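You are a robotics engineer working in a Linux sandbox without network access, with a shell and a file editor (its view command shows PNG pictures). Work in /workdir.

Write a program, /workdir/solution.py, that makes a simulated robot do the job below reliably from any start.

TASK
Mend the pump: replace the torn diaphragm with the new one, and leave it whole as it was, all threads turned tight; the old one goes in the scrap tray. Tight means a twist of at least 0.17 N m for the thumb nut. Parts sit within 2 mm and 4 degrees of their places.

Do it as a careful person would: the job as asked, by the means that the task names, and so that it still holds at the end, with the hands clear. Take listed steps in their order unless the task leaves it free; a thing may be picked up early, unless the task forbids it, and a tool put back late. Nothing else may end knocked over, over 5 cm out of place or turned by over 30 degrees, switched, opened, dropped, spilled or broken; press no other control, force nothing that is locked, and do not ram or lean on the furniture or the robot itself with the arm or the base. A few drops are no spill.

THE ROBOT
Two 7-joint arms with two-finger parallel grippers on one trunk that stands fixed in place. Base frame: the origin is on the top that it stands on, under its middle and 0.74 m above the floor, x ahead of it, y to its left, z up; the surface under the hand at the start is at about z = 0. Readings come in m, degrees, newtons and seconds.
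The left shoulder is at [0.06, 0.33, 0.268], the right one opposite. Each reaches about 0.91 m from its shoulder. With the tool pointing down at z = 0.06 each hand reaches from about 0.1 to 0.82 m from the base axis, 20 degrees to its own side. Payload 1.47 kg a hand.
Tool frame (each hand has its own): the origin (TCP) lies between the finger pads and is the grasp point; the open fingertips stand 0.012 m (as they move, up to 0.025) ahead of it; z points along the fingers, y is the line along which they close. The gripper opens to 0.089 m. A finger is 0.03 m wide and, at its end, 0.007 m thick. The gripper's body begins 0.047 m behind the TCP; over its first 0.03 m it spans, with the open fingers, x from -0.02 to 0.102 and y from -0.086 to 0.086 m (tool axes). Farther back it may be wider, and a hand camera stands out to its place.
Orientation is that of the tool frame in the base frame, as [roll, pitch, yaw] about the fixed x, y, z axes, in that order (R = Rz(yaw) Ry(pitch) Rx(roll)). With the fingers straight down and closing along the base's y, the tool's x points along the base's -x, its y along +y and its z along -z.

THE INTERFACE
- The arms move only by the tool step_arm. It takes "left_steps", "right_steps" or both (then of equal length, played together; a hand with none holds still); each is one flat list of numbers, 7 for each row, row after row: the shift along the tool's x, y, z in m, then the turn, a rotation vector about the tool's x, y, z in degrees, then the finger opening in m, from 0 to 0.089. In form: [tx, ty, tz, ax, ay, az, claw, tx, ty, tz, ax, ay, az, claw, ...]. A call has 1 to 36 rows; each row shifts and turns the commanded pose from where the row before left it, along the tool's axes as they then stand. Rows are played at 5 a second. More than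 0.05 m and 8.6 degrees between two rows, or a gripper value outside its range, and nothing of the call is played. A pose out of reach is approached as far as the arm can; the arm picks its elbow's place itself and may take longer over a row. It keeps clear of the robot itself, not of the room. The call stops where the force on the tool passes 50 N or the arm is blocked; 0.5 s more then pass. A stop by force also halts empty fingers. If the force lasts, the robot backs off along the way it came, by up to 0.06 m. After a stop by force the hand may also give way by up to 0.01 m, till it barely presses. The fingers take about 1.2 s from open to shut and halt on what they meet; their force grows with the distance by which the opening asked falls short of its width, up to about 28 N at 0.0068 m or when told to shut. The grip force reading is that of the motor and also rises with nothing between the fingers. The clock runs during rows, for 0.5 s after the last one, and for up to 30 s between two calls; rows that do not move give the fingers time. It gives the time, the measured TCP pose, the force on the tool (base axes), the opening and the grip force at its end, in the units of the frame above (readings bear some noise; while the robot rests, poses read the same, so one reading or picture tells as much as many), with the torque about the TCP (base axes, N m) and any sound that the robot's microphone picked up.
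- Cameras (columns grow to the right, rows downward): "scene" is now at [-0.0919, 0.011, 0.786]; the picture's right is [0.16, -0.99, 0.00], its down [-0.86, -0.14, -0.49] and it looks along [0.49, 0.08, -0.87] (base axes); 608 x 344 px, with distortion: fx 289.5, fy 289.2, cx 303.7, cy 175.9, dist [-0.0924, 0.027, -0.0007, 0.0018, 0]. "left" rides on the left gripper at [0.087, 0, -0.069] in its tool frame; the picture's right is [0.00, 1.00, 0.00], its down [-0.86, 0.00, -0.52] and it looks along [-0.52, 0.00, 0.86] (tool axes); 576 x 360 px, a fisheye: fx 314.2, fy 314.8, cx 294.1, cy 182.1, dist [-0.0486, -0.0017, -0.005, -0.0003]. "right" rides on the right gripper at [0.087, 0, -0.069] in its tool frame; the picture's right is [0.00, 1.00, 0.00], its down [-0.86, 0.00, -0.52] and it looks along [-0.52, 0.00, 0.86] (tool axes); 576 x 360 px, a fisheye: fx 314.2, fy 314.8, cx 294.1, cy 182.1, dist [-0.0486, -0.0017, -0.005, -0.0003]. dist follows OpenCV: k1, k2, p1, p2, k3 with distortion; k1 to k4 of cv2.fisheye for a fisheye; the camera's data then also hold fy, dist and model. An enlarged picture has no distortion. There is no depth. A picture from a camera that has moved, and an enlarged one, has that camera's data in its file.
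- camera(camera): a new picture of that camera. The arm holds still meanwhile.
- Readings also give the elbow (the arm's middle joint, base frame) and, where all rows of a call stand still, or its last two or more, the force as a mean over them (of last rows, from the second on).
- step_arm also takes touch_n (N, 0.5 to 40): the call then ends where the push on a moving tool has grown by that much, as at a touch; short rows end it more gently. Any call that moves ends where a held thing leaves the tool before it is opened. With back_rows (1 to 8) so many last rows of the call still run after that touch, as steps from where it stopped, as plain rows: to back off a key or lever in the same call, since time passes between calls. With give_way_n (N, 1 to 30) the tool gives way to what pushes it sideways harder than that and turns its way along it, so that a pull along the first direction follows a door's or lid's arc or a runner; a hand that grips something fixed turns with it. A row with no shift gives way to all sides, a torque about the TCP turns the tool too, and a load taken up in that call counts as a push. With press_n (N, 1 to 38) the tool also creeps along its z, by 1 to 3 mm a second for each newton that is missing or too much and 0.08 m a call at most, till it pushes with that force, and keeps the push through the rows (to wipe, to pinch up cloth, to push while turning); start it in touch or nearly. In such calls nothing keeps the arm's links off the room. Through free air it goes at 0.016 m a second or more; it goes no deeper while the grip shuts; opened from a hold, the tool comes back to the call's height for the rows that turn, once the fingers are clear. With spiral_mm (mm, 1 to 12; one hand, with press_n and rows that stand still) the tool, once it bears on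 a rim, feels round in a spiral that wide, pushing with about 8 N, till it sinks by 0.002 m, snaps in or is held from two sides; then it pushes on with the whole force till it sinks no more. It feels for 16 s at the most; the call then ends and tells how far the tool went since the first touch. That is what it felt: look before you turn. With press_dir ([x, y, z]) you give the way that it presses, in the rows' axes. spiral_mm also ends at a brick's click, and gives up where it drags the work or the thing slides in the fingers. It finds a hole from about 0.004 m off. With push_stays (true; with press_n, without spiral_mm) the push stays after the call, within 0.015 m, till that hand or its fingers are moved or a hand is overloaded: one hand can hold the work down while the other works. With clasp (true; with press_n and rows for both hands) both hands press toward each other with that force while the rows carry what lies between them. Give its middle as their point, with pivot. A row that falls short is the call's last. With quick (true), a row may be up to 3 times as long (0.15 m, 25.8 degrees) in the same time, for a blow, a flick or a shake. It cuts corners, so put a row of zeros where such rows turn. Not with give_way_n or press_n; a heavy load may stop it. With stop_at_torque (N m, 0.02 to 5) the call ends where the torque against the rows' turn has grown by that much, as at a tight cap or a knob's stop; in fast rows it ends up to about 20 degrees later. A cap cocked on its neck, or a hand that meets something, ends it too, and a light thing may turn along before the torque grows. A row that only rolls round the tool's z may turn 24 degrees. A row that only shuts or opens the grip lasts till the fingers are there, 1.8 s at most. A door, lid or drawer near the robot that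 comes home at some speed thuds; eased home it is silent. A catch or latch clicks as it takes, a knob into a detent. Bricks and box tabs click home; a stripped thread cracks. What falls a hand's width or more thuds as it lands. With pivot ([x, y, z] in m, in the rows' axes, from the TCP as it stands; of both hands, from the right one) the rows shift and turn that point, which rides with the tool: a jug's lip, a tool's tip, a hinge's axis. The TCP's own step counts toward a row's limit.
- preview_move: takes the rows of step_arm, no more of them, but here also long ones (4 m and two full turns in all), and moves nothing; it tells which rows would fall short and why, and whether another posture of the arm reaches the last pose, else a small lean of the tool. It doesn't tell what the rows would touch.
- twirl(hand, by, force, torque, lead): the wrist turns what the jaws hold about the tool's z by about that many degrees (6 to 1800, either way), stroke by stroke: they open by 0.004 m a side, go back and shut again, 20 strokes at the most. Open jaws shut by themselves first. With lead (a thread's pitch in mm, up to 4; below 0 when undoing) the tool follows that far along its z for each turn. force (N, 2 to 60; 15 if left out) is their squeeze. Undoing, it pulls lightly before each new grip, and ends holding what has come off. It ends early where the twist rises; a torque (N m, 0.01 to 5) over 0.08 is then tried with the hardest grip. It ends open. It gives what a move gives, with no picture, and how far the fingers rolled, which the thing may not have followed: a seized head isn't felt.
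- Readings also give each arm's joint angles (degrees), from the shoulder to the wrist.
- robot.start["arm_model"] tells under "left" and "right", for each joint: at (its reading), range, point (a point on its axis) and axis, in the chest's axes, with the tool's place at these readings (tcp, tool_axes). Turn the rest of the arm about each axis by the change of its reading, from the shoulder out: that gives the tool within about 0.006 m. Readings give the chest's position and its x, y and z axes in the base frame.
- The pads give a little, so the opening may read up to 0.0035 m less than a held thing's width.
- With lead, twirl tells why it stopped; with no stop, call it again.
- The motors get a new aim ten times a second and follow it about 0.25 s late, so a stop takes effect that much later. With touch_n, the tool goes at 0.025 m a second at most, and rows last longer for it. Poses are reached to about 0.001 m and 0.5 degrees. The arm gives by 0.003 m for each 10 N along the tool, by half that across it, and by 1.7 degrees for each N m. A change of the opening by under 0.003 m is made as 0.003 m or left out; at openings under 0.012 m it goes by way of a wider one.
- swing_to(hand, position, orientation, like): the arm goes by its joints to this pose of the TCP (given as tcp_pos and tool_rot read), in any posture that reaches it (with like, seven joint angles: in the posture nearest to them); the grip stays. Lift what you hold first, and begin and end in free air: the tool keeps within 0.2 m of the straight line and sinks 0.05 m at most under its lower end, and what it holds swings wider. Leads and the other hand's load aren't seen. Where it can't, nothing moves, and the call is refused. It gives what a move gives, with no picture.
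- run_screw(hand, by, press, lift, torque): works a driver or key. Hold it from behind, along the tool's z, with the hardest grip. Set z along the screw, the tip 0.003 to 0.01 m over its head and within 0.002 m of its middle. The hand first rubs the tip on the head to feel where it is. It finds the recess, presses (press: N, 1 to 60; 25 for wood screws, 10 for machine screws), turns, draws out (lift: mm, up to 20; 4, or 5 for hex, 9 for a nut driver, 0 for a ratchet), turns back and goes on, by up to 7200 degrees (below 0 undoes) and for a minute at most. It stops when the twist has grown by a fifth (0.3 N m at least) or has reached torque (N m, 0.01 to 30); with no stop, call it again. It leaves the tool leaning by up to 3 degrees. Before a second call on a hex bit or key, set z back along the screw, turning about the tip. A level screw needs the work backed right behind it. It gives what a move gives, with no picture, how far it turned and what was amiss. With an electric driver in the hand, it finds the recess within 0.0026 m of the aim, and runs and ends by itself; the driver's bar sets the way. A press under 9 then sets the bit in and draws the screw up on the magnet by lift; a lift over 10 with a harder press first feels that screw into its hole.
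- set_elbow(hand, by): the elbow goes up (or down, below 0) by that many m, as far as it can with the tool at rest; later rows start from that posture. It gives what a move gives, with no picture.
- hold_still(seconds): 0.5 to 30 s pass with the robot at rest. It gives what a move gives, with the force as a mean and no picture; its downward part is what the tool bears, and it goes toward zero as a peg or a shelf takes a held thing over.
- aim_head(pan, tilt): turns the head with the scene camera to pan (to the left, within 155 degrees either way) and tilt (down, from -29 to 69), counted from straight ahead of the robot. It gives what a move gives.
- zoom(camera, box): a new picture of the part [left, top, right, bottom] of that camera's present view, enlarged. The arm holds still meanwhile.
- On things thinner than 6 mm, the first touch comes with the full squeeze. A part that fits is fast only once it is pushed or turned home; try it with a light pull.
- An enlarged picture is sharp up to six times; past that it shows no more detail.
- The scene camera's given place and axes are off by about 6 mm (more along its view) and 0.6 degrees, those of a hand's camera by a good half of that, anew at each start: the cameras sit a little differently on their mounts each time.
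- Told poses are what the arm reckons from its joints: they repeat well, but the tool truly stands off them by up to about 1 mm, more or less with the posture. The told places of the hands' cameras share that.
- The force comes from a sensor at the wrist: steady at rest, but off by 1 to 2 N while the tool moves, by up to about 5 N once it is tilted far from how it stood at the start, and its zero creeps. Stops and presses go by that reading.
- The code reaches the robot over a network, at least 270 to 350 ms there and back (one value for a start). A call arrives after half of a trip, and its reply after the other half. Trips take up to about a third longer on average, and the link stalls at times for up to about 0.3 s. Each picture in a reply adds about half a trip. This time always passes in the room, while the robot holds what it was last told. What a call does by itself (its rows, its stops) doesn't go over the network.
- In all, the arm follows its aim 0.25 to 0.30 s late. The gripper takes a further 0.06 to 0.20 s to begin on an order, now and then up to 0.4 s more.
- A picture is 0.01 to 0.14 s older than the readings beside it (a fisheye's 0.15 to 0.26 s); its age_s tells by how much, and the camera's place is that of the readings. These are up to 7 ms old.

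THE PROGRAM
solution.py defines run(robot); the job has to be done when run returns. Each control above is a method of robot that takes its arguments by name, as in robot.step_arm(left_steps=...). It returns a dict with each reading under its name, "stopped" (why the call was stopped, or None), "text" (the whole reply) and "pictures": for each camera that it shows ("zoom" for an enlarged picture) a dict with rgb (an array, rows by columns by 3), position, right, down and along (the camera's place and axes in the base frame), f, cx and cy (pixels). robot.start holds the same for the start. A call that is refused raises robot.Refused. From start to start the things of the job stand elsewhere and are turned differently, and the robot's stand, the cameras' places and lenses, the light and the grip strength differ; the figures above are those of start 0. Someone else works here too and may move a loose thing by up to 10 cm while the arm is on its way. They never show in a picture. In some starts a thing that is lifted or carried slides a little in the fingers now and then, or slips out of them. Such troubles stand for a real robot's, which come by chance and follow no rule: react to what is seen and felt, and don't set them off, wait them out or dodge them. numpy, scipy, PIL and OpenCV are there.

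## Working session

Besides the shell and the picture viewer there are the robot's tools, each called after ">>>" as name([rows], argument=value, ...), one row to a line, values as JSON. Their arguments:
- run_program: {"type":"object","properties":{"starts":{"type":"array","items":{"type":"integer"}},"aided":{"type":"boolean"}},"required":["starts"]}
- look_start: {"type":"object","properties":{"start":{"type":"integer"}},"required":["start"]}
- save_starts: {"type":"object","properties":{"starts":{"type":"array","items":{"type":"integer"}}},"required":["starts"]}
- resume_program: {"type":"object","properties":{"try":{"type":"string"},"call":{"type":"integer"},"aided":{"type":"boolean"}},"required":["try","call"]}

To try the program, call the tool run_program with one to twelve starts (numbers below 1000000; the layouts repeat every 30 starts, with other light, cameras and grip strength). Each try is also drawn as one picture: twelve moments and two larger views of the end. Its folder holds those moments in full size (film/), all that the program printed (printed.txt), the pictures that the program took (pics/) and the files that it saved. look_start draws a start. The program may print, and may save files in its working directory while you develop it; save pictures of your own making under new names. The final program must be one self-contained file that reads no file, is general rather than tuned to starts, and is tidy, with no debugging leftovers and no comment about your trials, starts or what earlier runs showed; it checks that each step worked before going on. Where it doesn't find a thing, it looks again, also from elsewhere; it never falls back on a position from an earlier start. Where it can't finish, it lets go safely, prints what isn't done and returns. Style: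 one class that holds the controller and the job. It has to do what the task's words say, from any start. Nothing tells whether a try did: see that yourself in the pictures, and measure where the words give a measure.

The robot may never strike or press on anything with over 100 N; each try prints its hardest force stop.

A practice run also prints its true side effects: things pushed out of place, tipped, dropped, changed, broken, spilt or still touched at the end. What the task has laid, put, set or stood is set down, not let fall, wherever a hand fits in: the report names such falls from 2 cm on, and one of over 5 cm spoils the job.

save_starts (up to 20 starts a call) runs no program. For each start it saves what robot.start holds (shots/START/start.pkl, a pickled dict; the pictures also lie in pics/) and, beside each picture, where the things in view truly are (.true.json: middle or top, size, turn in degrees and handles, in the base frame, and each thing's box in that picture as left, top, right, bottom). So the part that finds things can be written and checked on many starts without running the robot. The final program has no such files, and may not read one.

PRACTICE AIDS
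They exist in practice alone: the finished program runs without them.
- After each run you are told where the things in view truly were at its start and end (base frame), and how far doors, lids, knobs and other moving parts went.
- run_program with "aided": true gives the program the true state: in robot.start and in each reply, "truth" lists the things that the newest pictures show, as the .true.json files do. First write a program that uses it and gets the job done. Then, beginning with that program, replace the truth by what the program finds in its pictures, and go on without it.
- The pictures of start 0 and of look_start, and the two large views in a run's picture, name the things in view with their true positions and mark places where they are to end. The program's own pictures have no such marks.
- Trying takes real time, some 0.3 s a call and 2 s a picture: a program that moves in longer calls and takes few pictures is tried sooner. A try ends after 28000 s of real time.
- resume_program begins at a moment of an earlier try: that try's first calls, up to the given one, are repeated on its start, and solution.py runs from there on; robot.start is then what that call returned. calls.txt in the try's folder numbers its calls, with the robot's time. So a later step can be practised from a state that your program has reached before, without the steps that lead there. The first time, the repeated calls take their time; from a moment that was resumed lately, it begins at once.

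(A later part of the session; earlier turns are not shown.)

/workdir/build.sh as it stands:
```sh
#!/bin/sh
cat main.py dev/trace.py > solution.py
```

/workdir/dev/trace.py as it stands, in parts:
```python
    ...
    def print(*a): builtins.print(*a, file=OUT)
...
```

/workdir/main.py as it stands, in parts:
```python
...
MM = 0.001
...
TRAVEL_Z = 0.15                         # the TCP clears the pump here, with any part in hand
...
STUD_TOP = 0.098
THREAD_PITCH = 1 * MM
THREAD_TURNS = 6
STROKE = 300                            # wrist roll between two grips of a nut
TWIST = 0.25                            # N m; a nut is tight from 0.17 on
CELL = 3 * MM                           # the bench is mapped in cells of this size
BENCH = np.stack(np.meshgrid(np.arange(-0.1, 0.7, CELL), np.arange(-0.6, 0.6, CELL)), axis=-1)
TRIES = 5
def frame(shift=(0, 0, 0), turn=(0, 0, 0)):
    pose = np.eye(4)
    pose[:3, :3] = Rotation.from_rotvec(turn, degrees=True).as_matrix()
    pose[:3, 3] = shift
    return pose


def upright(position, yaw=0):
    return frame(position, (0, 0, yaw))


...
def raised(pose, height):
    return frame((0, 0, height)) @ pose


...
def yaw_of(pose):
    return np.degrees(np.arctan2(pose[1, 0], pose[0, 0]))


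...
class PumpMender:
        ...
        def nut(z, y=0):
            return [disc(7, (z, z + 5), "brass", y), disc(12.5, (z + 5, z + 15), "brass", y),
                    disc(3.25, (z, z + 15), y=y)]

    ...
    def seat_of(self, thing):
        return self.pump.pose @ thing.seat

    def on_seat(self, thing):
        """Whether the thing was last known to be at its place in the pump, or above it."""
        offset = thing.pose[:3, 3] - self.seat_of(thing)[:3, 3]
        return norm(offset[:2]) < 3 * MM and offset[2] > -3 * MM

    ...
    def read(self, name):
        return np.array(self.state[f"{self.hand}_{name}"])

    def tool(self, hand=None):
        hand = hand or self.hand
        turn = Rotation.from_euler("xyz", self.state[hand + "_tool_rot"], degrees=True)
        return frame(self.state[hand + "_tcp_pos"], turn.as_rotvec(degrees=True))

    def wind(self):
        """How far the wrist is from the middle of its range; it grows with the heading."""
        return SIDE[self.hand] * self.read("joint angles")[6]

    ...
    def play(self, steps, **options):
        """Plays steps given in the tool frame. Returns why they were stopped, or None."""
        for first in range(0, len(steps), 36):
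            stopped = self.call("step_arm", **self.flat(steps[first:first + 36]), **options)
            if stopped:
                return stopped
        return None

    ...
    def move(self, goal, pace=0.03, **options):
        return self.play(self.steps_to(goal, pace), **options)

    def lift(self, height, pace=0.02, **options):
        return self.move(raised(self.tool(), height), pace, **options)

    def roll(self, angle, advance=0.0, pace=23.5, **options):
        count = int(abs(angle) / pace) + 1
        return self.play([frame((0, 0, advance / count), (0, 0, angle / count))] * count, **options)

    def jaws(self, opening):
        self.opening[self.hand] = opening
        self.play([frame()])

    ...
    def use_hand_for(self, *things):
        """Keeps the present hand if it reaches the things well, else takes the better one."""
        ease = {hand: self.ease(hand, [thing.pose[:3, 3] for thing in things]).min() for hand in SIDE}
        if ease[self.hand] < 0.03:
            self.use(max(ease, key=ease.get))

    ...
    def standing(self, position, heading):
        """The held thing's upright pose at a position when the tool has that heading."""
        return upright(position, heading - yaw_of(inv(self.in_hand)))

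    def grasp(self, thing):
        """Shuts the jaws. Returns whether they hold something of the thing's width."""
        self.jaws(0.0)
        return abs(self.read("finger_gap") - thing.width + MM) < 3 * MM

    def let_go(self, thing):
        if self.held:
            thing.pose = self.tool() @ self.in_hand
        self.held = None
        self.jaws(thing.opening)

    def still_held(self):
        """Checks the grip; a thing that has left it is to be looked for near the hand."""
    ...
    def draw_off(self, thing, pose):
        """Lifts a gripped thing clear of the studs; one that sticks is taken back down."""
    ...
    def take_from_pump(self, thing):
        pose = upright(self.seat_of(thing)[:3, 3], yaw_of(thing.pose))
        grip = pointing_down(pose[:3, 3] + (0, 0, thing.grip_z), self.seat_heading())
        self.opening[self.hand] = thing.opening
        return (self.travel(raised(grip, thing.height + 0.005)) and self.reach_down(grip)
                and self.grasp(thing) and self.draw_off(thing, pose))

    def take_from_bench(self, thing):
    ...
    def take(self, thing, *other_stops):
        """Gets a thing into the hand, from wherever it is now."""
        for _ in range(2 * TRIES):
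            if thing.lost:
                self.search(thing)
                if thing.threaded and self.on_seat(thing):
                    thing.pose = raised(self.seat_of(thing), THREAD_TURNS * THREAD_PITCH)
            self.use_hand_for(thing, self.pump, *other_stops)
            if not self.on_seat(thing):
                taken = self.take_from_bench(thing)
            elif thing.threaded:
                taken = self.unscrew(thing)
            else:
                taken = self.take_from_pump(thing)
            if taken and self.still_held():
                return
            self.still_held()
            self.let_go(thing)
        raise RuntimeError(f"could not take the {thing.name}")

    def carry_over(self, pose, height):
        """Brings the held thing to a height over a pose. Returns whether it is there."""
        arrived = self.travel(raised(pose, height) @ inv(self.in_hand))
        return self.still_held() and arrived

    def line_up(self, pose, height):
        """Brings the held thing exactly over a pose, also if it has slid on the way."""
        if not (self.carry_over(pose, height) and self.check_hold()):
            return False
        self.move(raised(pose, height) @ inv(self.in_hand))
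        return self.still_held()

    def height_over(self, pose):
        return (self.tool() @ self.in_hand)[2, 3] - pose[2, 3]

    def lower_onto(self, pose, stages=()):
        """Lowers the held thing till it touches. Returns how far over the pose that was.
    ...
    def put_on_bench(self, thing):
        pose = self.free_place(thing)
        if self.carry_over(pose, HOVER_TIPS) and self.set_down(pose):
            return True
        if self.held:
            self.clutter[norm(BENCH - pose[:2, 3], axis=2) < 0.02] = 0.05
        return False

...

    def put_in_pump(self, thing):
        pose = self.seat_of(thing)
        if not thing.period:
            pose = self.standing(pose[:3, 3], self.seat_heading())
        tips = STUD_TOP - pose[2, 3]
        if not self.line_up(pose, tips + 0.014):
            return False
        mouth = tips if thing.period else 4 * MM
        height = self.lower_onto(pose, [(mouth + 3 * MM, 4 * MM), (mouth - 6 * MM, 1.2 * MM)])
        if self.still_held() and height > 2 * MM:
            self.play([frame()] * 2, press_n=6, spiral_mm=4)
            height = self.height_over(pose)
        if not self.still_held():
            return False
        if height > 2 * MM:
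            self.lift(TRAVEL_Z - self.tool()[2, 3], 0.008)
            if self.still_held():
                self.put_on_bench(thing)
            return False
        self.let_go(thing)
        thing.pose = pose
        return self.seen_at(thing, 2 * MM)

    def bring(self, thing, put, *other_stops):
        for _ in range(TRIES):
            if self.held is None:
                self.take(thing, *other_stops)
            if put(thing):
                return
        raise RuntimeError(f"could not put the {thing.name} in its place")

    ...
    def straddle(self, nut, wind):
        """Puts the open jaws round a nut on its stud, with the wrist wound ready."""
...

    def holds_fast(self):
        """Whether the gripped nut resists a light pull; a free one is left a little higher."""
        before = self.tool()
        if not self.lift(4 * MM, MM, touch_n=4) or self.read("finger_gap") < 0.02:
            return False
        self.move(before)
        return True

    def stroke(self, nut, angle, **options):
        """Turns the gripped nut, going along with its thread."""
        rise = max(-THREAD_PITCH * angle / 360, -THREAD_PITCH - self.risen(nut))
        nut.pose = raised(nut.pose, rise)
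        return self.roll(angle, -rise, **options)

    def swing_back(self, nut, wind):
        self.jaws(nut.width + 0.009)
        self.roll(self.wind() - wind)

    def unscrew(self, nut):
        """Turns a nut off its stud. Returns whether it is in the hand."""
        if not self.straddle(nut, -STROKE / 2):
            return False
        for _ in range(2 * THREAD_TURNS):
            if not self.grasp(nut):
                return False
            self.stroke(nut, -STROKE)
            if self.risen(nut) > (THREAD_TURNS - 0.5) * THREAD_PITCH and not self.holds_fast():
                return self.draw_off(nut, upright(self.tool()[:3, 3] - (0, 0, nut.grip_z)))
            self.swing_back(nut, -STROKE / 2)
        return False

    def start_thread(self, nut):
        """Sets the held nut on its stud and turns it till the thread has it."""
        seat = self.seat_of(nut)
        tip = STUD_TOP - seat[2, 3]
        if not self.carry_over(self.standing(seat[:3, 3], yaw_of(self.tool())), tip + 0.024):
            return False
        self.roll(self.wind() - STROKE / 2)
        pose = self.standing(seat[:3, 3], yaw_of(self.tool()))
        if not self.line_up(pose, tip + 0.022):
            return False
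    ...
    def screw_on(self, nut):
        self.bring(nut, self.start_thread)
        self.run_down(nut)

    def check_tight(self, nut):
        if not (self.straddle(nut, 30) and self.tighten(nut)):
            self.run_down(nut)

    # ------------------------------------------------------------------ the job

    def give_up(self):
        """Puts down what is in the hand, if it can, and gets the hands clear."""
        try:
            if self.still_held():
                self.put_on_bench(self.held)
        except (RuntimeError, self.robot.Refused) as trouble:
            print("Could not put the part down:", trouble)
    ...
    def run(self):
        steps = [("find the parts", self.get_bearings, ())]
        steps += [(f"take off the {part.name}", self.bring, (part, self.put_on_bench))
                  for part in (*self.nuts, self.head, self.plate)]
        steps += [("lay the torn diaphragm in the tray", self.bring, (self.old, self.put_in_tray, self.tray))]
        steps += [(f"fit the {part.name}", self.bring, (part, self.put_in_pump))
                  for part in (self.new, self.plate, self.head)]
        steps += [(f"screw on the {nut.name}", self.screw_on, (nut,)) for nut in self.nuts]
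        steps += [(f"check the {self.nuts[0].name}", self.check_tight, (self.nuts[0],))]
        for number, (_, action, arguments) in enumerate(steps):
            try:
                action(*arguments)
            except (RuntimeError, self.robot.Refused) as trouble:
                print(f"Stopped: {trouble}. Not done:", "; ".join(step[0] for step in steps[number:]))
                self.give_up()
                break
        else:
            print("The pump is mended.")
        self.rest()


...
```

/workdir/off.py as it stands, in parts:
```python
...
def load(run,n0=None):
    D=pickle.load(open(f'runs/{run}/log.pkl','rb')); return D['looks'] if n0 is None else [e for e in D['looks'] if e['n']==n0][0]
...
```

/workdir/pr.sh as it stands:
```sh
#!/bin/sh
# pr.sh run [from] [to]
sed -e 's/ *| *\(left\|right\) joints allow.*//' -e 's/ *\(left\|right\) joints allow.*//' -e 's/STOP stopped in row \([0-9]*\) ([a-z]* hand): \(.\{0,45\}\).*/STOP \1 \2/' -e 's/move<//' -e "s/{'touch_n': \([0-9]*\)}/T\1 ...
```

View /workdir/runs/015_start2/film.png

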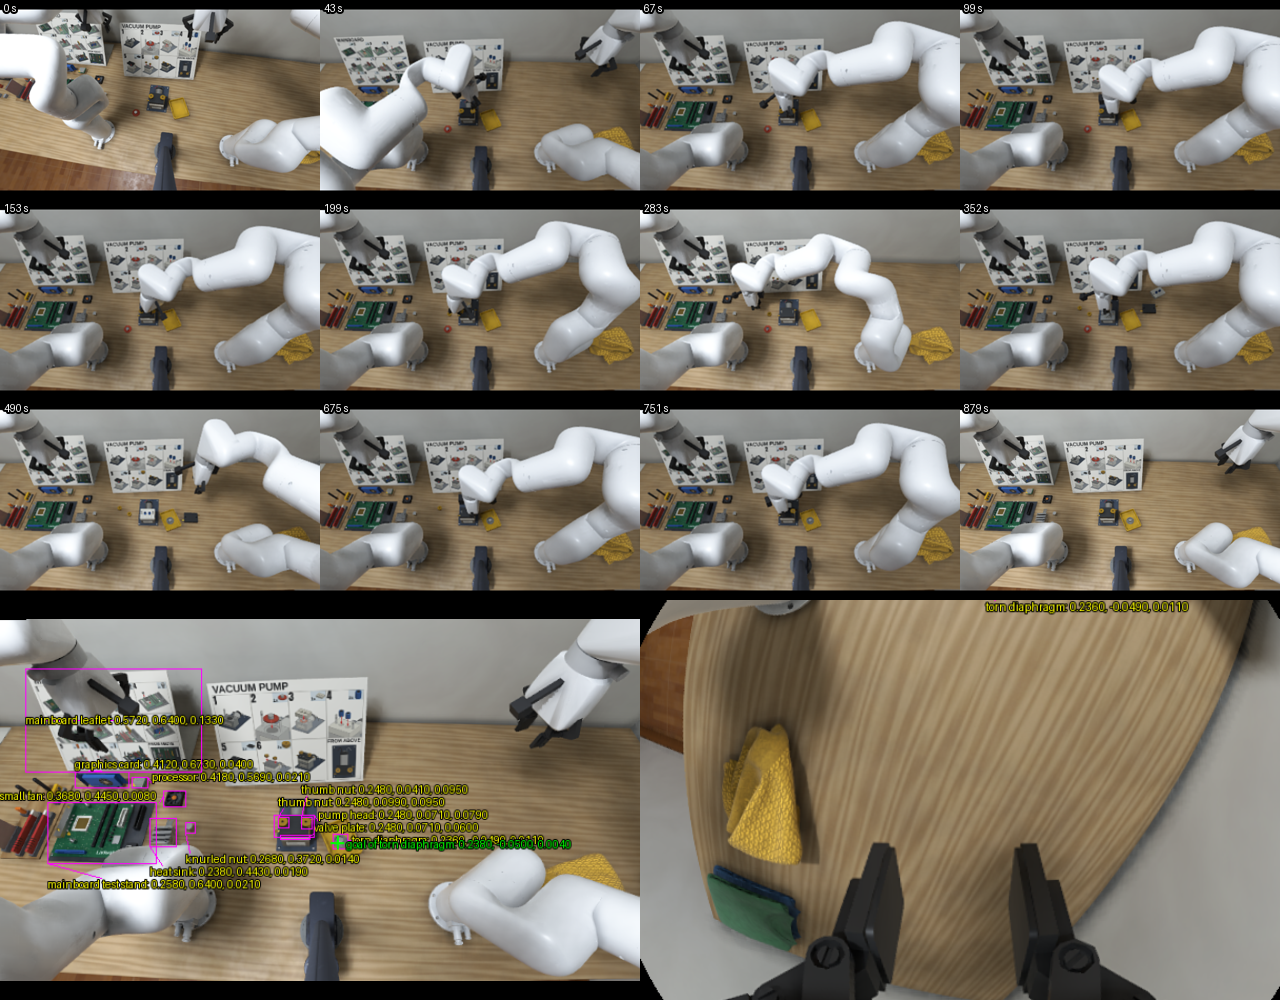

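```bash
cd /workdir && grep -E '^(19[01]|24[3-9]|27[0-5]) ' runs/015_start2/trace.txt | cut -c1-520; sed -n '/^243 /,/^249 /p' runs/015_start2/trace.txt | grep '^  ' | cut -c1-200; W=230 ./pr.sh 015_start2 302 402 | grep -v '^ ' | grep -E 'STOP|twirl|tighten|check' | cut -c1-260
```

```text
190  420.1 r lower_onto<put_in_pump<bring (248.5 69.5 79.6 y90.5 t0.5) F[0.0, -0.1, -0.4] Tz-0.01 g16.0/28 w18 {'touch_n': 4} STOP stopped in row 7 (right hand): the force on the tool changed by as much as was asked; the commanded pose now lies on the row's line, as far along as t 
191  429.4 r put_in_pump<bring (247.6 68.1 76.9 y90.1 t1.3) F[0.6, 0.6, 0.1] Tz-0.01 g16.0/28 w19 {'press_n': 6, 'spiral_mm': 4} STOP stopped in row 2 (right hand): it sank and bears again, or is held from two sides; the commanded pose is now the measured one the right tool went since the first touch: [-0.0009, -0.0017, 0.0]
243 look check_hold<line_up<put_in_pump new_diaph(248 70 53 y-161 t0) valve_pla(248 71 60 y-90 t0) pump_head(248 70 121 y-90 t0) pump_valv(248 82 72 y-90 t0)
244  513.8 r line_up<put_in_pump<bring (247.8 69.7 138.1 y90.0 t0.2) F[0.0, 0.0, -1.0] Tz-0.01 g54.1/28 w24   
245  515.4 r lower_onto<put_in_pump<bring (248.9 69.0 127.0 y90.0 t0.3) F[0.1, -0.1, -1.1] Tz0.00 g54.1/28 w22 {'touch_n': 4}  
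246  517.9 r lower_onto<put_in_pump<bring (247.7 69.4 117.6 y90.0 t0.2) F[0.2, -0.2, -1.0] Tz-0.01 g54.1/27 w22 {'touch_n': 4}  
247  519.9 r lower_onto<put_in_pump<bring (248.3 69.8 105.7 y90.0 t0.2) F[0.1, -0.2, 0.6] Tz-0.01 g54.1/28 w20 {'touch_n': 4} STOP stopped in row 4 (right hand): the force on the tool changed by as much as was asked; the commanded pose now lies on the row's line, as far along as t 
248  525.5 r put_in_pump<bring (247.5 68.3 105.8 y90.2 t0.5) F[0.1, 0.5, -0.1] Tz-0.01 g54.1/28 w21 {'press_n': 6, 'spiral_mm': 4} STOP stopped in row 2 (right hand): it sank and bears again, or is held from two sides; the commanded pose is now the measured one the right tool went since the first touch: [-0.0009, -0.0018, 0.0005]
249  527.6 r lift<put_in_pump<bring (247.3 67.7 149.8 y90.1 t0.5) F[0.2, -0.1, -1.2] Tz0.00 g54.1/28 w26   
270 look check_hold<line_up<put_in_pump new_diaph(248 70 53 y-161 t0) valve_pla(248 71 60 y-90 t0) pump_head(248 70 121 y-90 t0) pump_valv(248 82 72 y-90 t0)
271  563.9 r line_up<put_in_pump<bring (248.9 68.7 137.5 y90.1 t0.3) F[0.2, 0.0, -1.0] Tz-0.01 g54.1/28 w24   
272  565.4 r lower_onto<put_in_pump<bring (248.1 69.1 126.4 y90.6 t0.2) F[0.2, -0.2, -0.9] Tz0.01 g54.1/28 w23 {'touch_n': 4}  
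273  567.9 r lower_onto<put_in_pump<bring (248.0 68.8 117.1 y90.6 t0.2) F[0.1, -0.1, -0.9] Tz0.00 g54.1/27 w22 {'touch_n': 4}  
274  569.6 r lower_onto<put_in_pump<bring (247.8 69.4 101.9 y90.7 t0.2) F[0.2, 0.0, -1.0] Tz0.00 g54.1/28 w20 {'touch_n': 4}  
275  572.1 r lower_onto<put_in_pump<bring (248.4 69.4 95.8 y90.1 t0.2) F[0.3, -0.1, -0.1] Tz-0.01 g54.1/28 w20 {'touch_n': 4} STOP stopped in row 9 (right hand): the force on the tool changed by as much as was asked; the commanded pose now lies on the row's line, as far along as t 
      settle pump head (247.8 68.8 112.4 y0.3 t0.1) -> (247.8 68.8 112.4 y0.3 t0.1) a=0.59 [0.0s]
      check_hold True in_hand (0.3 0.0 26.1 y89.7 t0.1) a=0.62 [0.1s]
      lower_onto 9.6 mm [0.0s]
330  694.4 r roll<stroke<run_down (248.1 40.5 116.8 y117.9 t0.4) F[-0.1, -0.5, -0.3] Tz-0.11 g23.2/27 w55 {'stop_at_torque': 0.14} STOP 13 the torque grew by the amount asked; the comm
331  695.9 r jaws<swing_back<tighten (248.1 40.5 116.8 y118.1 t0.4) F[0.2, -0.2, -0.2] Tz0.00 g34.4/0 w55   
332  697.2 r roll<swing_back<tighten (248.1 40.5 116.7 y93.0 t0.4) F[0.3, -0.2, -0.1] Tz0.00 g34.4/0 w30   
333  711.0 r tighten<run_down<screw_on (248.0 41.0 116.3 y86.2 t0.3) F[0.3, -0.1, -0.2] Tz0.00 g38.1/0 w23 {'hand': 'right', 'by': 90, 'force': 30, 'torque': 0.25, 'lead': 1.0} STOP the twist at the wrist rose to the torque asked 
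334  712.7 r jaws<tighten<run_down (248.0 40.9 116.3 y86.2 t0.3) F[0.2, 0.0, -0.1] Tz-0.01 g40.8/0 w23   
350 look check_hold<line_up<start_thread new_diaph(248 70 53 y-161 t0) valve_pla(248 71 60 y-90 t0) pump_head(248 71 79 y-90 t0) thumb_nut(247 99 130 y124 t0)
353  743.2 r lower_onto<start_thread<bring (248.2 98.6 123.1 y-140.4 t0.3) F[0.7, -0.3, 0.0] Tz0.00 g24.8/28 w146 T4 STOP 13 the force on the tool changed by as much as w
355  753.2 r lift<holds_fast<start_thread (248.0 98.9 122.6 y-68.5 t0.2) F[0.0, -0.4, -0.4] Tz-0.04 g24.8/28 w-137 T4 STOP 4 the force on the tool changed by as much as w
386  827.7 r roll<stroke<run_down (247.8 98.7 117.4 y138.7 t0.0) F[-0.6, -0.2, 1.2] Tz-0.17 g23.2/28 w67 {'stop_at_torque': 0.14} STOP 11 the torque grew by the amount asked; the comm
387  829.4 r jaws<swing_back<tighten (247.8 98.7 117.3 y139.2 t0.1) F[-0.1, -0.1, -0.4] Tz-0.03 g34.4/0 w67   
388  830.7 r roll<swing_back<tighten (247.7 98.9 117.4 y101.8 t0.1) F[0.0, -0.2, -0.2] Tz-0.01 g34.4/0 w31   
389  844.0 r tighten<run_down<screw_on (248.1 98.6 117.2 y85.1 t0.2) F[-0.1, -0.1, -0.5] Tz0.00 g36.5/0 w14 {'hand': 'right', 'by': 90, 'force': 30, 'torque': 0.25, 'lead': 1.0} STOP the twist at the wrist rose to the torque asked
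390  845.1 r jaws<tighten<run_down (248.1 98.6 117.2 y85.1 t0.2) F[-0.1, -0.2, -0.4] Tz-0.01 g40.3/0 w14   
391  846.5 r travel<straddle<check_tight (248.4 98.3 150.7 y85.1 t0.3) F[-0.1, -0.2, -0.3] Tz-0.02 g40.3/0 w16   
392  847.9 r travel<straddle<check_tight (247.8 40.7 149.3 y85.0 t0.2) F[0.1, -0.2, -0.7] Tz-0.01 g40.3/0 w24   
393  849.0 r roll<straddle<check_tight (247.8 40.9 149.3 y91.0 t0.2) F[-0.1, -0.1, -0.4] Tz-0.01 g40.3/0 w30   
394  850.1 r reach_down<straddle<check_tight (247.9 40.8 149.1 y90.9 t0.3) F[0.2, -0.1, -0.3] Tz-0.01 g40.3/0 w30   
395  852.8 r reach_down<straddle<check_tight (248.4 40.4 117.5 y91.0 t0.1) F[-0.1, -0.1, -0.4] Tz-0.01 g40.3/0 w28 T5  
396  854.1 r jaws<swing_back<tighten (248.4 40.4 117.6 y91.0 t0.1) F[0.0, -0.2, -0.4] Tz-0.01 g34.4/0 w28   
397  855.2 r roll<swing_back<tighten (248.4 40.4 117.6 y93.2 t0.1) F[0.0, -0.1, -0.3] Tz-0.02 g34.4/0 w30   
398  870.5 r tighten<check_tight (248.3 40.9 117.3 y50.6 t0.1) F[-0.1, 0.0, -0.3] Tz0.00 g36.5/0 w-12 {'hand': 'right', 'by': 90, 'force': 30, 'torque': 0.25, 'lead': 1.0} STOP the twist at the wrist rose to the torque asked for f
399  872.5 r jaws<tighten<check_tight (248.3 40.9 117.2 y50.6 t0.1) F[0.0, 0.1, -0.3] Tz-0.01 g39.2/0 w-12   
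```

```bash
cd /workdir && cat runs/015_start2/calls.txt | sed -n '246,249p;340,350p' | cut -c1-400; ls runs/015_start2; cat runs/015_start2/printed.txt | tail -30 | cut -c1-600
```

```text
246 517.9 s step_arm
247 519.9 s step_arm
248 525.5 s step_arm
249 527.6 s step_arm
340 720.1 s zoom
341 722.0 s step_arm
342 724.7 s step_arm
343 726.4 s step_arm
344 727.8 s hold_still
345 728.1 s zoom
346 730.6 s step_arm
347 732.7 s step_arm
348 734.8 s step_arm
349 736.2 s hold_still
350 736.5 s zoom
calls.txt
film
film.png
log.pkl
pics
printed.txt
solution.py
trace.txt
The first thumb nut bears a twist of 0.25 N m.
The second thumb nut bears a twist of 0.25 N m.
The first thumb nut bears a twist of 0.25 N m.
The pump is mended.
```

```bash
cd /workdir && python3 - <<'E'
import json,glob
for s in range(0,8):
    fs=glob.glob(f'shots/{s}/**/*scene*.true.json',recursive=True)
    d=json.load(open(fs[0]))
    th=d if isinstance(d,list) else d.get('things',d)
    out=[]
    for t in th:
        if any(w in t['name'] for w in('thumb','pump head')): out.append((t['name'],t.get('centre'),t.get('yaw')))
    print(s,out)
print(th[0])
E
for r in 1 4; do W=250 ./pr.sh 015_start$r 280 402 | grep -v '^ ' | grep -E 'torque' | cut -c1-250; done; sed -n '/^333 /p' runs/015_start2/trace.txt
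```

```text
0 [('pump head', [0.248, 0.02, 0.079], -90.0), ('thumb nut', [0.248, 0.049, 0.095], -90.0), ('thumb nut', [0.248, -0.009, 0.095], -90.0)]
1 [('pump head', [0.298, -0.03, 0.079], -90.0), ('thumb nut', [0.298, -0.001, 0.095], -90.0), ('thumb nut', [0.298, -0.059, 0.095], -90.0)]
2 [('pump head', [0.248, 0.07, 0.079], -90.0), ('thumb nut', [0.248, 0.099, 0.095], -90.0), ('thumb nut', [0.248, 0.041, 0.095], -90.0)]
3 [('pump head', [0.248, 0.02, 0.079], -90.0), ('thumb nut', [0.248, 0.049, 0.095], -90.0), ('thumb nut', [0.248, -0.009, 0.095], -90.0)]
4 [('pump head', [0.298, 0.07, 0.079], -90.0), ('thumb nut', [0.298, 0.099, 0.095], -90.0), ('thumb nut', [0.298, 0.041, 0.095], -90.0)]
5 [('pump head', [0.248, -0.03, 0.079], -90.0), ('thumb nut', [0.248, -0.001, 0.095], -90.0), ('thumb nut', [0.248, -0.059, 0.095], -90.0)]
6 [('pump head', [0.248, -0.03, 0.079], -90.0), ('thumb nut', [0.248, -0.001, 0.095], -90.0), ('thumb nut', [0.248, -0.059, 0.095], -90.0)]
7 [('pump head', [0.298, 0.02, 0.079], -90.0), ('thumb nut', [0.298, 0.049, 0.095], -90.0), ('thumb nut', [0.298, -0.009, 0.095], -90.0)]
{'name': 'new diaphragm', 'centre': [0.179, 0.132, 0.007], 'size': [0.042, 0.042, 0.014], 'yaw': 12.0, 'tilt': 0, 'foot_top_z': [0.0, 0.014], 'box': [224, 221, 240, 235]}
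280  569.3 r roll<stroke<run_down (298.0 -58.2 119.5 y-116.4 t0.1) F[-1.2, -0.7, 1.8] Tz0.04 g23.2/28 w-150 {'stop_at_torque': 0.14}  
284  579.3 r roll<stroke<run_down (298.1 -58.4 117.9 y-115.9 t0.2) F[0.7, -0.1, -0.1] Tz-0.01 g24.8/28 w-150 {'stop_at_torque': 0.14}  
288  589.6 r roll<stroke<run_down (298.3 -58.8 117.8 y-115.1 t0.3) F[-0.5, 0.3, -0.2] Tz0.04 g24.8/28 w-150 {'stop_at_torque': 0.14}  
292  599.4 r roll<stroke<run_down (298.1 -58.6 117.4 y111.0 t0.1) F[0.7, 1.2, 0.0] Tz-0.14 g23.2/28 w66 {'stop_at_torque': 0.14} STOP 10 the torque grew by the amount asked; the comm
295  615.4 r tighten<run_down<screw_on (298.2 -58.7 117.0 y56.0 t0.1) F[0.0, 0.2, 0.1] Tz0.00 g36.5/0 w13 {'hand': 'right', 'by': 90, 'force': 30, 'torque': 0.25, 'lead': 1.0} STOP the twist at the wrist rose to the torque asked for fingers rolled: 1
324  670.5 r roll<stroke<run_down (298.0 -1.1 122.0 y-98.1 t0.1) F[2.5, -2.4, 0.5] Tz0.04 g23.2/28 w-150 {'stop_at_torque': 0.14}  
328  681.1 r roll<stroke<run_down (298.0 -1.2 120.7 y-97.7 t0.4) F[1.9, -2.2, 0.3] Tz0.03 g24.8/28 w-150 {'stop_at_torque': 0.14}  
332  691.4 r roll<stroke<run_down (297.9 -1.2 120.3 y-97.7 t0.3) F[1.9, -2.1, 0.5] Tz0.04 g24.8/28 w-150 {'stop_at_torque': 0.14}  
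336  701.8 r roll<stroke<run_down (297.8 -1.5 119.0 y-97.5 t0.2) F[2.4, -1.9, 0.6] Tz0.03 g23.2/28 w-150 {'stop_at_torque': 0.14}  
340  712.5 r roll<stroke<run_down (297.9 -1.3 117.9 y-97.4 t0.4) F[2.6, -2.3, 0.3] Tz0.03 g24.8/28 w-150 {'stop_at_torque': 0.14}  
344  722.7 r roll<stroke<run_down (297.9 -1.1 117.4 y-97.1 t0.1) F[2.7, -2.2, 0.2] Tz0.03 g24.8/28 w-150 {'stop_at_torque': 0.14}  
348  732.1 r roll<stroke<run_down (297.5 -0.1 117.0 y121.1 t0.1) F[0.3, 1.2, 0.3] Tz-0.07 g23.2/28 w68 {'stop_at_torque': 0.14} STOP 11 the torque grew by the amount asked; the comm
351  747.6 r tighten<run_down<screw_on (298.3 0.1 117.0 y73.6 t0.1) F[-0.1, 0.2, 0.2] Tz0.01 g36.5/0 w21 {'hand': 'right', 'by': 90, 'force': 30, 'torque': 0.25, 'lead': 1.0} STOP the twist at the wrist rose to the torque asked for fingers rolled: 10
360  773.7 r tighten<check_tight (298.0 -58.5 116.9 y47.1 t0.3) F[-0.1, 0.2, 0.3] Tz0.01 g37.2/0 w4 {'hand': 'right', 'by': 90, 'force': 30, 'torque': 0.25, 'lead': 1.0} STOP the twist at the wrist rose to the torque asked for fingers rolled: 23.0 | 
280  547.7 r roll<stroke<run_down (298.4 40.7 118.7 y-91.6 t0.3) F[0.3, 0.6, 0.3] Tz0.03 g24.8/28 w-150 {'stop_at_torque': 0.14}  
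284  557.8 r roll<stroke<run_down (298.4 40.6 117.7 y-91.7 t0.4) F[0.9, 0.6, 0.2] Tz0.03 g23.1/28 w-150 {'stop_at_torque': 0.14}  
288  567.7 r roll<stroke<run_down (298.4 40.7 116.9 y-91.6 t0.3) F[0.2, 0.5, 0.0] Tz0.02 g24.5/27 w-150 {'stop_at_torque': 0.14}  
292  577.9 r roll<stroke<run_down (298.5 41.0 116.5 y113.8 t0.3) F[1.9, 2.9, 0.2] Tz-0.13 g23.1/28 w55 {'stop_at_torque': 0.14} STOP 13 the torque grew by the amount asked; the comm
295  594.2 r tighten<run_down<screw_on (298.3 40.8 116.0 y62.5 t0.4) F[0.3, 0.0, 0.2] Tz0.01 g37.1/0 w3 {'hand': 'right', 'by': 90, 'force': 30, 'torque': 0.25, 'lead': 1.0} STOP the twist at the wrist rose to the torque asked for fingers rolled: 21.
325  648.0 r roll<stroke<run_down (298.4 99.4 121.2 y-86.4 t0.0) F[-0.3, -0.1, 0.0] Tz0.01 g23.1/28 w-150 {'stop_at_torque': 0.14}  
329  658.0 r roll<stroke<run_down (298.5 99.5 119.7 y-86.9 t0.3) F[-0.3, 0.5, -0.1] Tz-0.01 g24.8/28 w-150 {'stop_at_torque': 0.14}  
333  668.1 r roll<stroke<run_down (298.5 99.7 119.5 y-86.6 t0.4) F[-1.4, 0.0, 0.2] Tz0.00 g24.8/28 w-150 {'stop_at_torque': 0.14}  
337  677.8 r roll<stroke<run_down (298.4 99.4 118.3 y-87.1 t0.1) F[-0.7, 0.6, 0.0] Tz0.02 g23.1/28 w-150 {'stop_at_torque': 0.14}  
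341  687.5 r roll<stroke<run_down (298.5 99.6 117.5 y-86.7 t0.4) F[-0.5, 0.5, 0.0] Tz-0.01 g24.8/27 w-150 {'stop_at_torque': 0.14}  
345  697.5 r roll<stroke<run_down (298.3 99.5 116.5 y-87.0 t0.3) F[-1.1, 0.9, 0.1] Tz0.00 g24.5/28 w-150 {'stop_at_torque': 0.14}  
349  706.9 r roll<stroke<run_down (298.8 98.8 116.4 y136.2 t0.2) F[0.1, 0.2, 0.0] Tz-0.12 g23.1/28 w67 {'stop_at_torque': 0.14} STOP 11 the torque grew by the amount asked; the comm
352  723.0 r tighten<run_down<screw_on (298.2 98.6 115.8 y80.7 t0.3) F[0.1, 0.3, -0.1] Tz0.00 g36.4/0 w14 {'hand': 'right', 'by': 90, 'force': 30, 'torque': 0.25, 'lead': 1.0} STOP the twist at the wrist rose to the torque asked for fingers rolled: 1
361  746.3 r tighten<check_tight (298.5 41.6 117.3 y84.4 t0.2) F[0.1, 0.4, -0.1] Tz0.00 g38.1/0 w25 {'hand': 'right', 'by': 90, 'force': 30, 'torque': 0.25, 'lead': 1.0} STOP the twist at the wrist rose to the torque asked for fingers rolled: 1.0 | s
333  711.0 r tighten<run_down<screw_on (248.0 41.0 116.3 y86.2 t0.3) F[0.3, -0.1, -0.2] Tz0.00 g38.1/0 w23 {'hand': 'right', 'by': 90, 'force': 30, 'torque': 0.25, 'lead': 1.0} STOP the twist at the wrist rose to the torque asked for fingers rolled: 30.0 | strokes: 2
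```

```bash
cd /workdir && cat > solution.py <<'E'
import numpy as np
def run(robot):
    def yaw():
        r=robot.zoom(camera='right',box=[230,200,360,330])
        return [(t['centre'],t['yaw']) for t in r['truth'] if 'thumb' in t['name'] and t['centre'][1]>-0.03]
    def go(a,g,n=1,still=0):
        r=robot.step_arm(right_steps=[0,0,0,0,0,a/n,g]*n+[0,0,0,0,0,0,g]*still)
        return r
    def show(tag,r): print(tag,'%.1f'%r['clock'],'yaw',r['right_tool_rot'][2],'Tz',r['right_wrist_torque'][2],'F',r['right_wrist_force'],'g',r['right_finger_gap'],r['right_grasp_force'],r['stopped'] or '')
    print(yaw())
    show('shut',go(0,0)); print(yaw())
    for i in range(22):
        show('+3',go(3,0))
        if i%2==1:
            show('  hold',robot.hold_still(seconds=1)); print('   ',yaw())
    for i in range(20):
        show('-3',go(-3,0))
        if i%4==3: print('   ',yaw())
E
```

```text
(no output)
```

>>> resume_program(try="015_start1", call=352, aided=true)

```text
start 1: the program ran to its end; ended at 828 s after 72 calls; force stops 0; side effects: pump nut0 is still touched; picture: runs/017_start1/film.png
truly, at the start (base frame, m): new diaphragm middle [0.247, 0.15, 0.007], turned -39.0 degrees; valve plate middle [0.298, -0.03, 0.06], turned -90.0 degrees; pump head middle [0.298, -0.03, 0.079], turned -90.0 degrees; thumb nut middle [0.298, -0.001, 0.095], turned -90.0 degrees; thumb nut middle [0.298, -0.059, 0.095], turned -90.0 degrees; scrap tray top [0.368, -0.175, 0.004], turned -90.0 degrees; knurled nut middle [0.318, 0.272, 0.014], turned -90.0 degrees; knurled nut middle [0.258, 0.272, 0.014], turned -90.0 degrees; pump leaflet middle [0.599, -0.084, 0.133], turned -96.0 degrees; heat sink middle [0.288, 0.343, 0.019], turned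 -90.0 degrees; small fan middle [0.418, 0.345, 0.008], turned -90.0 degrees; scrap tray middle [0.368, -0.175, 0.011], turned -90.0 degrees
truly, at the end (base frame, m): new diaphragm middle [0.298, -0.029, 0.053], turned -38.0 degrees; valve plate middle [0.298, -0.03, 0.06], turned -90.0 degrees; pump head middle [0.298, -0.03, 0.079], turned -90.0 degrees; thumb nut middle [0.298, -0.001, 0.096], turned 179.0 degrees; thumb nut middle [0.298, -0.059, 0.095], turned 123.0 degrees; torn diaphragm middle [0.366, -0.172, 0.011], turned -180.0 degrees; scrap tray top [0.368, -0.175, 0.004], turned -90.0 degrees; scrap tray middle [0.368, -0.175, 0.011], turned -90.0 degrees; knurled nut middle [0.318, 0.272, 0.014], turned -90.0 degrees; knurled nut middle [0.258, 0.272, 0.014], turned -90.0 degrees; pump leaflet middle [0.599, -0.084, 0.133], turned -96.0 degrees; heat sink middle [0.288, 0.343, 0.019], turned -90.0 degrees; processor middle [0.468, 0.469, 0.021], turned -90.0 degrees; small fan middle [0.418, 0.345, 0.008], turned -90.0 degrees; mainboard test stand middle [0.308, 0.54, 0.021], turned -90.0 degrees; graphics card middle [0.462, 0.573, 0.04], turned -90.0 degrees
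.25 F [0.5, -0.2, 0.6] g 0.0248 27.9 
+3 782.1 yaw 32.2 Tz 0.19 F [2.6, -0.6, 0.1] g 0.0248 27.8 
  hold 783.9 yaw 32.0 Tz 0.01 F [2.2, -1.3, 0.5] g 0.0248 27.8 
    [([0.298, -0.001, 0.095], 120.0)]
+3 785.6 yaw 29.2 Tz 0.23 F [2.3, -2.3, 0.8] g 0.0248 27.6 
+3 786.7 yaw 26.1 Tz 0.19 F [1.8, -1.7, 0.2] g 0.0248 27.6 
  hold 788.5 yaw 25.8 Tz 0.11 F [0.8, -2.2, 0.2] g 0.0248 27.7 
    [([0.298, -0.001, 0.095], 120.0)]
+3 790.3 yaw 23.1 Tz 0.11 F [3.7, -0.4, 0.3] g 0.0248 28.0 
+3 791.4 yaw 20.1 Tz 0.09 F [0.0, -3.9, 0.9] g 0.0245 27.6 
  hold 793.3 yaw 19.9 Tz 0.0 F [-0.1, -3.5, 0.7] g 0.0245 28.2 
    [([0.298, -0.001, 0.095], 120.0)]
+3 794.9 yaw 17.0 Tz 0.06 F [2.6, -2.5, 0.1] g 0.0245 27.3 
+3 796.0 yaw 14.0 Tz -0.01 F [2.8, -2.5, 0.3] g 0.024 28.5 
  hold 797.9 yaw 13.7 Tz -0.14 F [3.0, -2.5, 0.2] g 0.024 28.0 
    [([0.298, -0.001, 0.095], 120.0)]
+3 799.5 yaw 10.5 Tz -0.05 F [2.0, -3.2, 0.2] g 0.0235 28.4 
+3 800.6 yaw 8.2 Tz 0.26 F [2.5, -3.8, 0.4] g 0.0232 27.7 
  hold 802.5 yaw 7.8 Tz 0.07 F [2.6, -3.7, 0.3] g 0.0232 27.8 
    [([0.298, -0.001, 0.095], 120.0)]
-3 804.1 yaw 10.0 Tz -0.44 F [0.9, -3.2, 0.1] g 0.0232 27.8 
-3 805.2 yaw 12.9 Tz -0.36 F [-0.5, -2.6, 0.7] g 0.0235 28.1 
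-3 806.4 yaw 16.3 Tz -0.28 F [-0.7, -3.1, 0.9] g 0.0235 27.9 
-3 807.5 yaw 19.1 Tz -0.2 F [-1.0, -3.1, 0.9] g 0.0235 27.8 
    [([0.298, -0.001, 0.095], 129.0)]
-3 809.1 yaw 22.4 Tz -0.21 F [-0.3, -3.5, 0.9] g 0.0235 27.6 
-3 810.2 yaw 25.3 Tz -0.16 F [-0.3, -3.1, 0.7] g 0.0235 28.0 
-3 811.3 yaw 28.5 Tz -0.19 F [0.1, -3.6, 0.6] g 0.0235 27.8 
-3 812.5 yaw 31.7 Tz -0.03 F [0.0, -3.1, 0.8] g 0.0235 28.2 
    [([0.298, -0.001, 0.095], 142.0)]
-3 814.1 yaw 34.6 Tz -0.03 F [-0.3, -0.3, 0.2] g 0.0232 27.4 
-3 815.2 yaw 37.9 Tz 0.04 F [-0.4, 0.0, 0.9] g 0.0232 28.3 
-3 816.3 yaw 40.7 Tz 0.06 F [-0.8, 0.8, 0.4] g 0.0232 28.2 
-3 817.4 yaw 43.6 Tz -0.04 F [0.1, -0.3, 0.4] g 0.0232 27.5 
    [([0.298, -0.001, 0.095], 154.0)]
-3 819.1 yaw 46.8 Tz -0.03 F [-0.1, 0.3, 0.3] g 0.0232 27.7 
-3 820.2 yaw 49.9 Tz -0.03 F [-0.1, 0.4, 0.2] g 0.0232 28.2 
-3 821.3 yaw 52.7 Tz -0.03 F [-0.3, 0.3, 0.4] g 0.0232 27.7 
-3 822.4 yaw 55.9 Tz -0.01 F [-0.4, 0.6, 0.4] g 0.0232 27.9 
    [([0.298, -0.001, 0.096], 167.0)]
-3 824.1 yaw 58.5 Tz -0.01 F [-0.5, 0.3, 0.1] g 0.0232 27.6 
-3 825.2 yaw 61.9 Tz -0.02 F [-0.4, 0.6, 0.1] g 0.0232 28.3 
-3 826.3 yaw 64.6 Tz -0.01 F [-0.5, 0.5, 0.3] g 0.0232 27.7 
-3 827.4 yaw 67.9 Tz -0.01 F [-0.6, 0.4, 0.3] g 0.0232 27.8 
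    [([0.298, -0.001, 0.096], 179.0)]
```

```bash
cd /workdir && head -48 runs/017_start1/printed.txt | cut -c1-120
```

```text
[([0.298, -0.001, 0.095], 141.0)]
shut 751.5 yaw 73.6 Tz -0.11 F [-0.2, -0.1, 0.3] g 0.0232 27.9 
[([0.298, -0.001, 0.095], 141.0)]
+3 753.2 yaw 71.1 Tz 0.22 F [0.3, 0.0, 0.2] g 0.0232 27.9 
+3 754.3 yaw 68.3 Tz 0.28 F [0.1, -0.1, 0.7] g 0.0232 27.5 
  hold 756.2 yaw 68.0 Tz 0.21 F [-0.3, -0.1, 0.9] g 0.0232 28.0 
    [([0.298, -0.001, 0.095], 136.0)]
+3 757.8 yaw 65.4 Tz 0.28 F [0.3, -0.3, 0.6] g 0.0232 27.4 
+3 758.9 yaw 62.5 Tz 0.38 F [0.3, -0.1, 0.1] g 0.0232 27.6 
  hold 760.8 yaw 62.0 Tz -0.01 F [0.3, -0.8, 0.7] g 0.0232 28.1 
    [([0.298, -0.001, 0.095], 131.0)]
+3 762.4 yaw 59.6 Tz 0.31 F [0.6, -0.4, 0.2] g 0.0232 28.0 
+3 763.5 yaw 56.7 Tz 0.49 F [0.4, -0.1, 0.3] g 0.0232 27.6 
  hold 765.4 yaw 56.2 Tz 0.09 F [1.0, -0.1, 0.1] g 0.0232 27.9 
    [([0.298, -0.001, 0.095], 126.0)]
+3 767.0 yaw 53.7 Tz 0.45 F [0.5, -0.3, 0.2] g 0.0235 27.9 
+3 768.2 yaw 50.4 Tz 0.43 F [0.6, -0.3, 0.4] g 0.0235 27.6 
  hold 770.0 yaw 50.0 Tz 0.18 F [0.4, 0.1, 0.3] g 0.0235 28.2 
    [([0.298, -0.001, 0.095], 122.0)]
+3 771.7 yaw 47.5 Tz 0.33 F [2.5, -0.5, 0.3] g 0.024 27.9 
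+3 772.8 yaw 44.6 Tz 0.38 F [0.9, -0.3, 0.5] g 0.0245 28.3 
  hold 774.6 yaw 44.3 Tz 0.25 F [0.1, 0.1, 0.3] g 0.0245 27.9 
    [([0.298, -0.001, 0.095], 121.0)]
+3 776.4 yaw 41.4 Tz 0.36 F [0.2, -0.2, 0.4] g 0.0245 27.8 
+3 777.5 yaw 38.4 Tz 0.26 F [2.5, -0.6, 0.0] g 0.0248 27.8 
  hold 779.3 yaw 38.1 Tz 0.2 F [-0.1, 0.2, 0.5] g 0.0248 27.7 
    [([0.298, -0.001, 0.095], 120.0)]
+3 781.0 yaw 35.4 Tz 0.25 F [0.5, -0.2, 0.6] g 0.0248 27.9 
+3 782.1 yaw 32.2 Tz 0.19 F [2.6, -0.6, 0.1] g 0.0248 27.8 
  hold 783.9 yaw 32.0 Tz 0.01 F [2.2, -1.3, 0.5] g 0.0248 27.8 
    [([0.298, -0.001, 0.095], 120.0)]
+3 785.6 yaw 29.2 Tz 0.23 F [2.3, -2.3, 0.8] g 0.0248 27.6 
+3 786.7 yaw 26.1 Tz 0.19 F [1.8, -1.7, 0.2] g 0.0248 27.6 
  hold 788.5 yaw 25.8 Tz 0.11 F [0.8, -2.2, 0.2] g 0.0248 27.7 
    [([0.298, -0.001, 0.095], 120.0)]
+3 790.3 yaw 23.1 Tz 0.11 F [3.7, -0.4, 0.3] g 0.0248 28.0 
+3 791.4 yaw 20.1 Tz 0.09 F [0.0, -3.9, 0.9] g 0.0245 27.6 
  hold 793.3 yaw 19.9 Tz 0.0 F [-0.1, -3.5, 0.7] g 0.0245 28.2 
    [([0.298, -0.001, 0.095], 120.0)]
+3 794.9 yaw 17.0 Tz 0.06 F [2.6, -2.5, 0.1] g 0.0245 27.3 
+3 796.0 yaw 14.0 Tz -0.01 F [2.8, -2.5, 0.3] g 0.024 28.5 
  hold 797.9 yaw 13.7 Tz -0.14 F [3.0, -2.5, 0.2] g 0.024 28.0 
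    [([0.298, -0.001, 0.095], 120.0)]
+3 799.5 yaw 10.5 Tz -0.05 F [2.0, -3.2, 0.2] g 0.0235 28.4 
+3 800.6 yaw 8.2 Tz 0.26 F [2.5, -3.8, 0.4] g 0.0232 27.7 
  hold 802.5 yaw 7.8 Tz 0.07 F [2.6, -3.7, 0.3] g 0.0232 27.8 
    [([0.298, -0.001, 0.095], 120.0)]
-3 804.1 yaw 10.0 Tz -0.44 F [0.9, -3.2, 0.1] g 0.0232 27.8 
```

```bash
cd /workdir && cp main.py main_v2.py && python3 - <<'E'
s=open('main.py').read()
def rep(a,b,n=1):
    global s
    assert s.count(a)==n,(a,s.count(a))
    s=s.replace(a,b)
rep('''THREAD_TURNS = 6
''','''THREAD_LENGTH = 6 * MM                  # how far a nut rises before it is free
''')
rep('''TWIST = 0.25                            # N m; a nut is tight from 0.17 on
''','''STROKES = 12                            # more than the thread's length takes
TWIST_AIM = 0.32                        # N m; a nut is tight from 0.17 on, but single readings chatter
TWIST_LEAST = 0.24                      # enough where the fingers slip on the knurl before that
''')
rep('''                    thing.pose = raised(self.seat_of(thing), THREAD_TURNS * THREAD_PITCH)
            self.use_hand_for(thing, self.pump, *other_stops)
            if not self.on_seat(thing):
                taken = self.take_from_bench(thing)
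            elif thing.threaded:
                taken = self.unscrew(thing)
            else:
                taken = self.take_from_pump(thing)
''','''                    thing.pose = raised(self.seat_of(thing), THREAD_LENGTH)
            self.use_hand_for(thing, self.pump, *other_stops)
            if self.on_seat(thing):
                taken = self.unscrew(thing) if thing.threaded else self.take_from_pump(thing)
                thing.lost = not taken
            else:
                taken = self.take_from_bench(thing)
''')
rep('''        height = self.lower_onto(pose, [(mouth + 3 * MM, 4 * MM), (mouth - 6 * MM, 1.2 * MM)])
        if self.still_held() and height > 2 * MM:
            self.play([frame()] * 2, press_n=6, spiral_mm=4)
            height = self.height_over(pose)
        if not self.still_held():
            return False
        if height > 2 * MM:
            self.lift(TRAVEL_Z - self.tool()[2, 3], 0.008)
            if self.still_held():
                self.put_on_bench(thing)
            return False
''','''        self.lower_onto(pose, [(mouth + 3 * MM, 4 * MM), (mouth - 6 * MM, 1.2 * MM)])
        if not self.work_home(pose, mouth):
            self.lay_aside()
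            return False
''')
rep('''    def put_in_pump(self, thing):
''','''    def wiggle(self, radius):
        """Presses lightly on the held thing while the hand goes once round a small circle."""
        angles = np.linspace(0, 2 * np.pi, 13)
        way = radius * np.r_[[(0, 0, 0)], np.c_[np.cos(angles), np.sin(angles), 0 * angles], [(0, 0, 0)] * 6]
        self.play([frame(shift) for shift in np.diff(way, axis=0)], press_n=5)

    def work_home(self, pose, mouth):
        """Works a held part in that has stuck at the mouth or deeper. Returns whether it is home."""
        for radius in (0.7 * MM, 1.1 * MM, 1.5 * MM):
            if not self.still_held() or self.height_over(pose) < 2 * MM:
                break
            if self.height_over(pose) > mouth - MM:
                self.play([frame()] * 2, press_n=6, spiral_mm=4)
            else:
                self.wiggle(radius)
        return self.still_held() and self.height_over(pose) < 2 * MM

    def lay_aside(self):
        """Puts a part that did not go in on the bench, so that it is gripped afresh."""
        if self.still_held():
            self.lift(TRAVEL_Z - self.tool()[2, 3], 0.008)
        if self.still_held():
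            self.put_on_bench(self.held)

    def put_in_pump(self, thing):
''')
a=s.index('    def holds_fast(self):'); b=s.index('    # ------------------------------------------------------------------ the job')
s=s[:a]+'''    def holds_fast(self):
        """Whether the gripped nut resists a short pull; a free one is left a little higher."""
        before, force = self.tool(), self.read("wrist_force")[2]
        self.lift(4 * MM, 1.5 * MM)
        if self.read("wrist_force")[2] > force - 3.5:
            return False
        self.move(before)
        return True

    def stroke(self, nut, angle, **options):
        """Turns the gripped nut, going along with its thread."""
        risen = self.risen(nut)
        rise = np.clip(risen - THREAD_PITCH * angle / 360, -THREAD_PITCH, THREAD_LENGTH) - risen
        nut.pose = raised(nut.pose, rise)
        return self.roll(angle, -rise, **options)

    def swing_back(self, nut, wind):
        self.jaws(nut.width + 0.009)
        self.roll(self.wind() - wind)

    def unscrew(self, nut):
        """Turns a nut off its stud. Returns whether it is in the hand."""
        if not self.straddle(nut, -STROKE / 2):
            return False
        for _ in range(STROKES):
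            if not self.grasp(nut):
                return False
            self.stroke(nut, -STROKE)
            if self.risen(nut) > THREAD_LENGTH - THREAD_PITCH / 2 and not self.holds_fast():
                return self.draw_off(nut, upright(self.tool()[:3, 3] - (0, 0, nut.grip_z)))
            self.swing_back(nut, -STROKE / 2)
        return False

    def start_thread(self, nut):
        """Sets the held nut on its stud and gives it a first turn. Returns whether it is on."""
        seat = self.seat_of(nut)
        tip = STUD_TOP - seat[2, 3]
        if not self.carry_over(self.standing(seat[:3, 3], yaw_of(self.tool())), tip + 0.024):
            return False
        self.roll(self.wind() - STROKE / 2)
        pose = self.standing(seat[:3, 3], yaw_of(self.tool()))
        if not self.line_up(pose, tip + 0.022):
            return False
        height = self.lower_onto(raised(pose, tip)) + tip
        if self.still_held() and height > tip - 2 * MM:
            self.play([frame()] * 2, press_n=5, spiral_mm=3)
        if self.still_held():
            self.play([self.in_hand @ frame(turn=(0, 0, -8)) @ inv(self.in_hand)] * 36, press_n=4)
        if not (self.still_held() and 0 < self.height_over(seat) < tip - 2 * MM):
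            self.lay_aside()
            return False
        self.let_go(nut)
        nut.pose = raised(seat, THREAD_LENGTH - THREAD_PITCH)
        return True

    def run_down(self, nut):
        """Turns a started nut down, slowly near the end. Returns whether it came tight there."""
        if not self.straddle(nut, STROKE / 2):
            return False
        for _ in range(STROKES):
            if not self.grasp(nut):
                break
            pace = 23.5 if self.risen(nut) > THREAD_PITCH / 2 else 8.4
            if self.stroke(nut, STROKE, pace=pace, stop_at_torque=0.14) and self.tighten(nut):
                return self.risen(nut) < 1.5 * THREAD_PITCH
            self.swing_back(nut, STROKE / 2)
        return False

    def tighten(self, nut):
        """Turns a nut on in small steps, reading the twist after each. Returns whether it is tight."""
        self.swing_back(nut, 30)
        zero = self.read("wrist_torque")[2]
        twists, borne = [0, 0], 0
        gripped = self.grasp(nut)
        while gripped and borne < TWIST_AIM and len(twists) < (32 if borne > 0.1 else 12):
            self.roll(3)
            twists.append(self.read("wrist_torque")[2] - zero)
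            borne = max(borne, np.median(twists[-3:]))
        self.jaws(nut.opening)
        print(f"The {nut.name} bears a twist of {borne:.2f} N m.")
        return borne >= TWIST_LEAST

    def screw_on(self, nut):
        """Screws a nut on; one that does not come tight on the head is taken off and started anew."""
        for _ in range(TRIES):
            self.bring(nut, self.start_thread)
            nut.lost = not self.run_down(nut)
            self.let_go(nut)
            if not nut.lost:
                nut.pose = self.seat_of(nut)
                return
        raise RuntimeError(f"the {nut.name} did not come tight")

'''+s[b:]
rep('''        steps += [(f"check the {self.nuts[0].name}", self.check_tight, (self.nuts[0],))]
''','')
open('main.py','w').write(s)
E
grep -n THREAD_TURNS main.py; ./build.sh; python3 -c "import ast;ast.parse(open('solution.py').read())"; nproc; free -g | head -2
```

```text
2
               total        used        free      shared  buff/cache   available
Mem:               3           0           3           0           0           3
```

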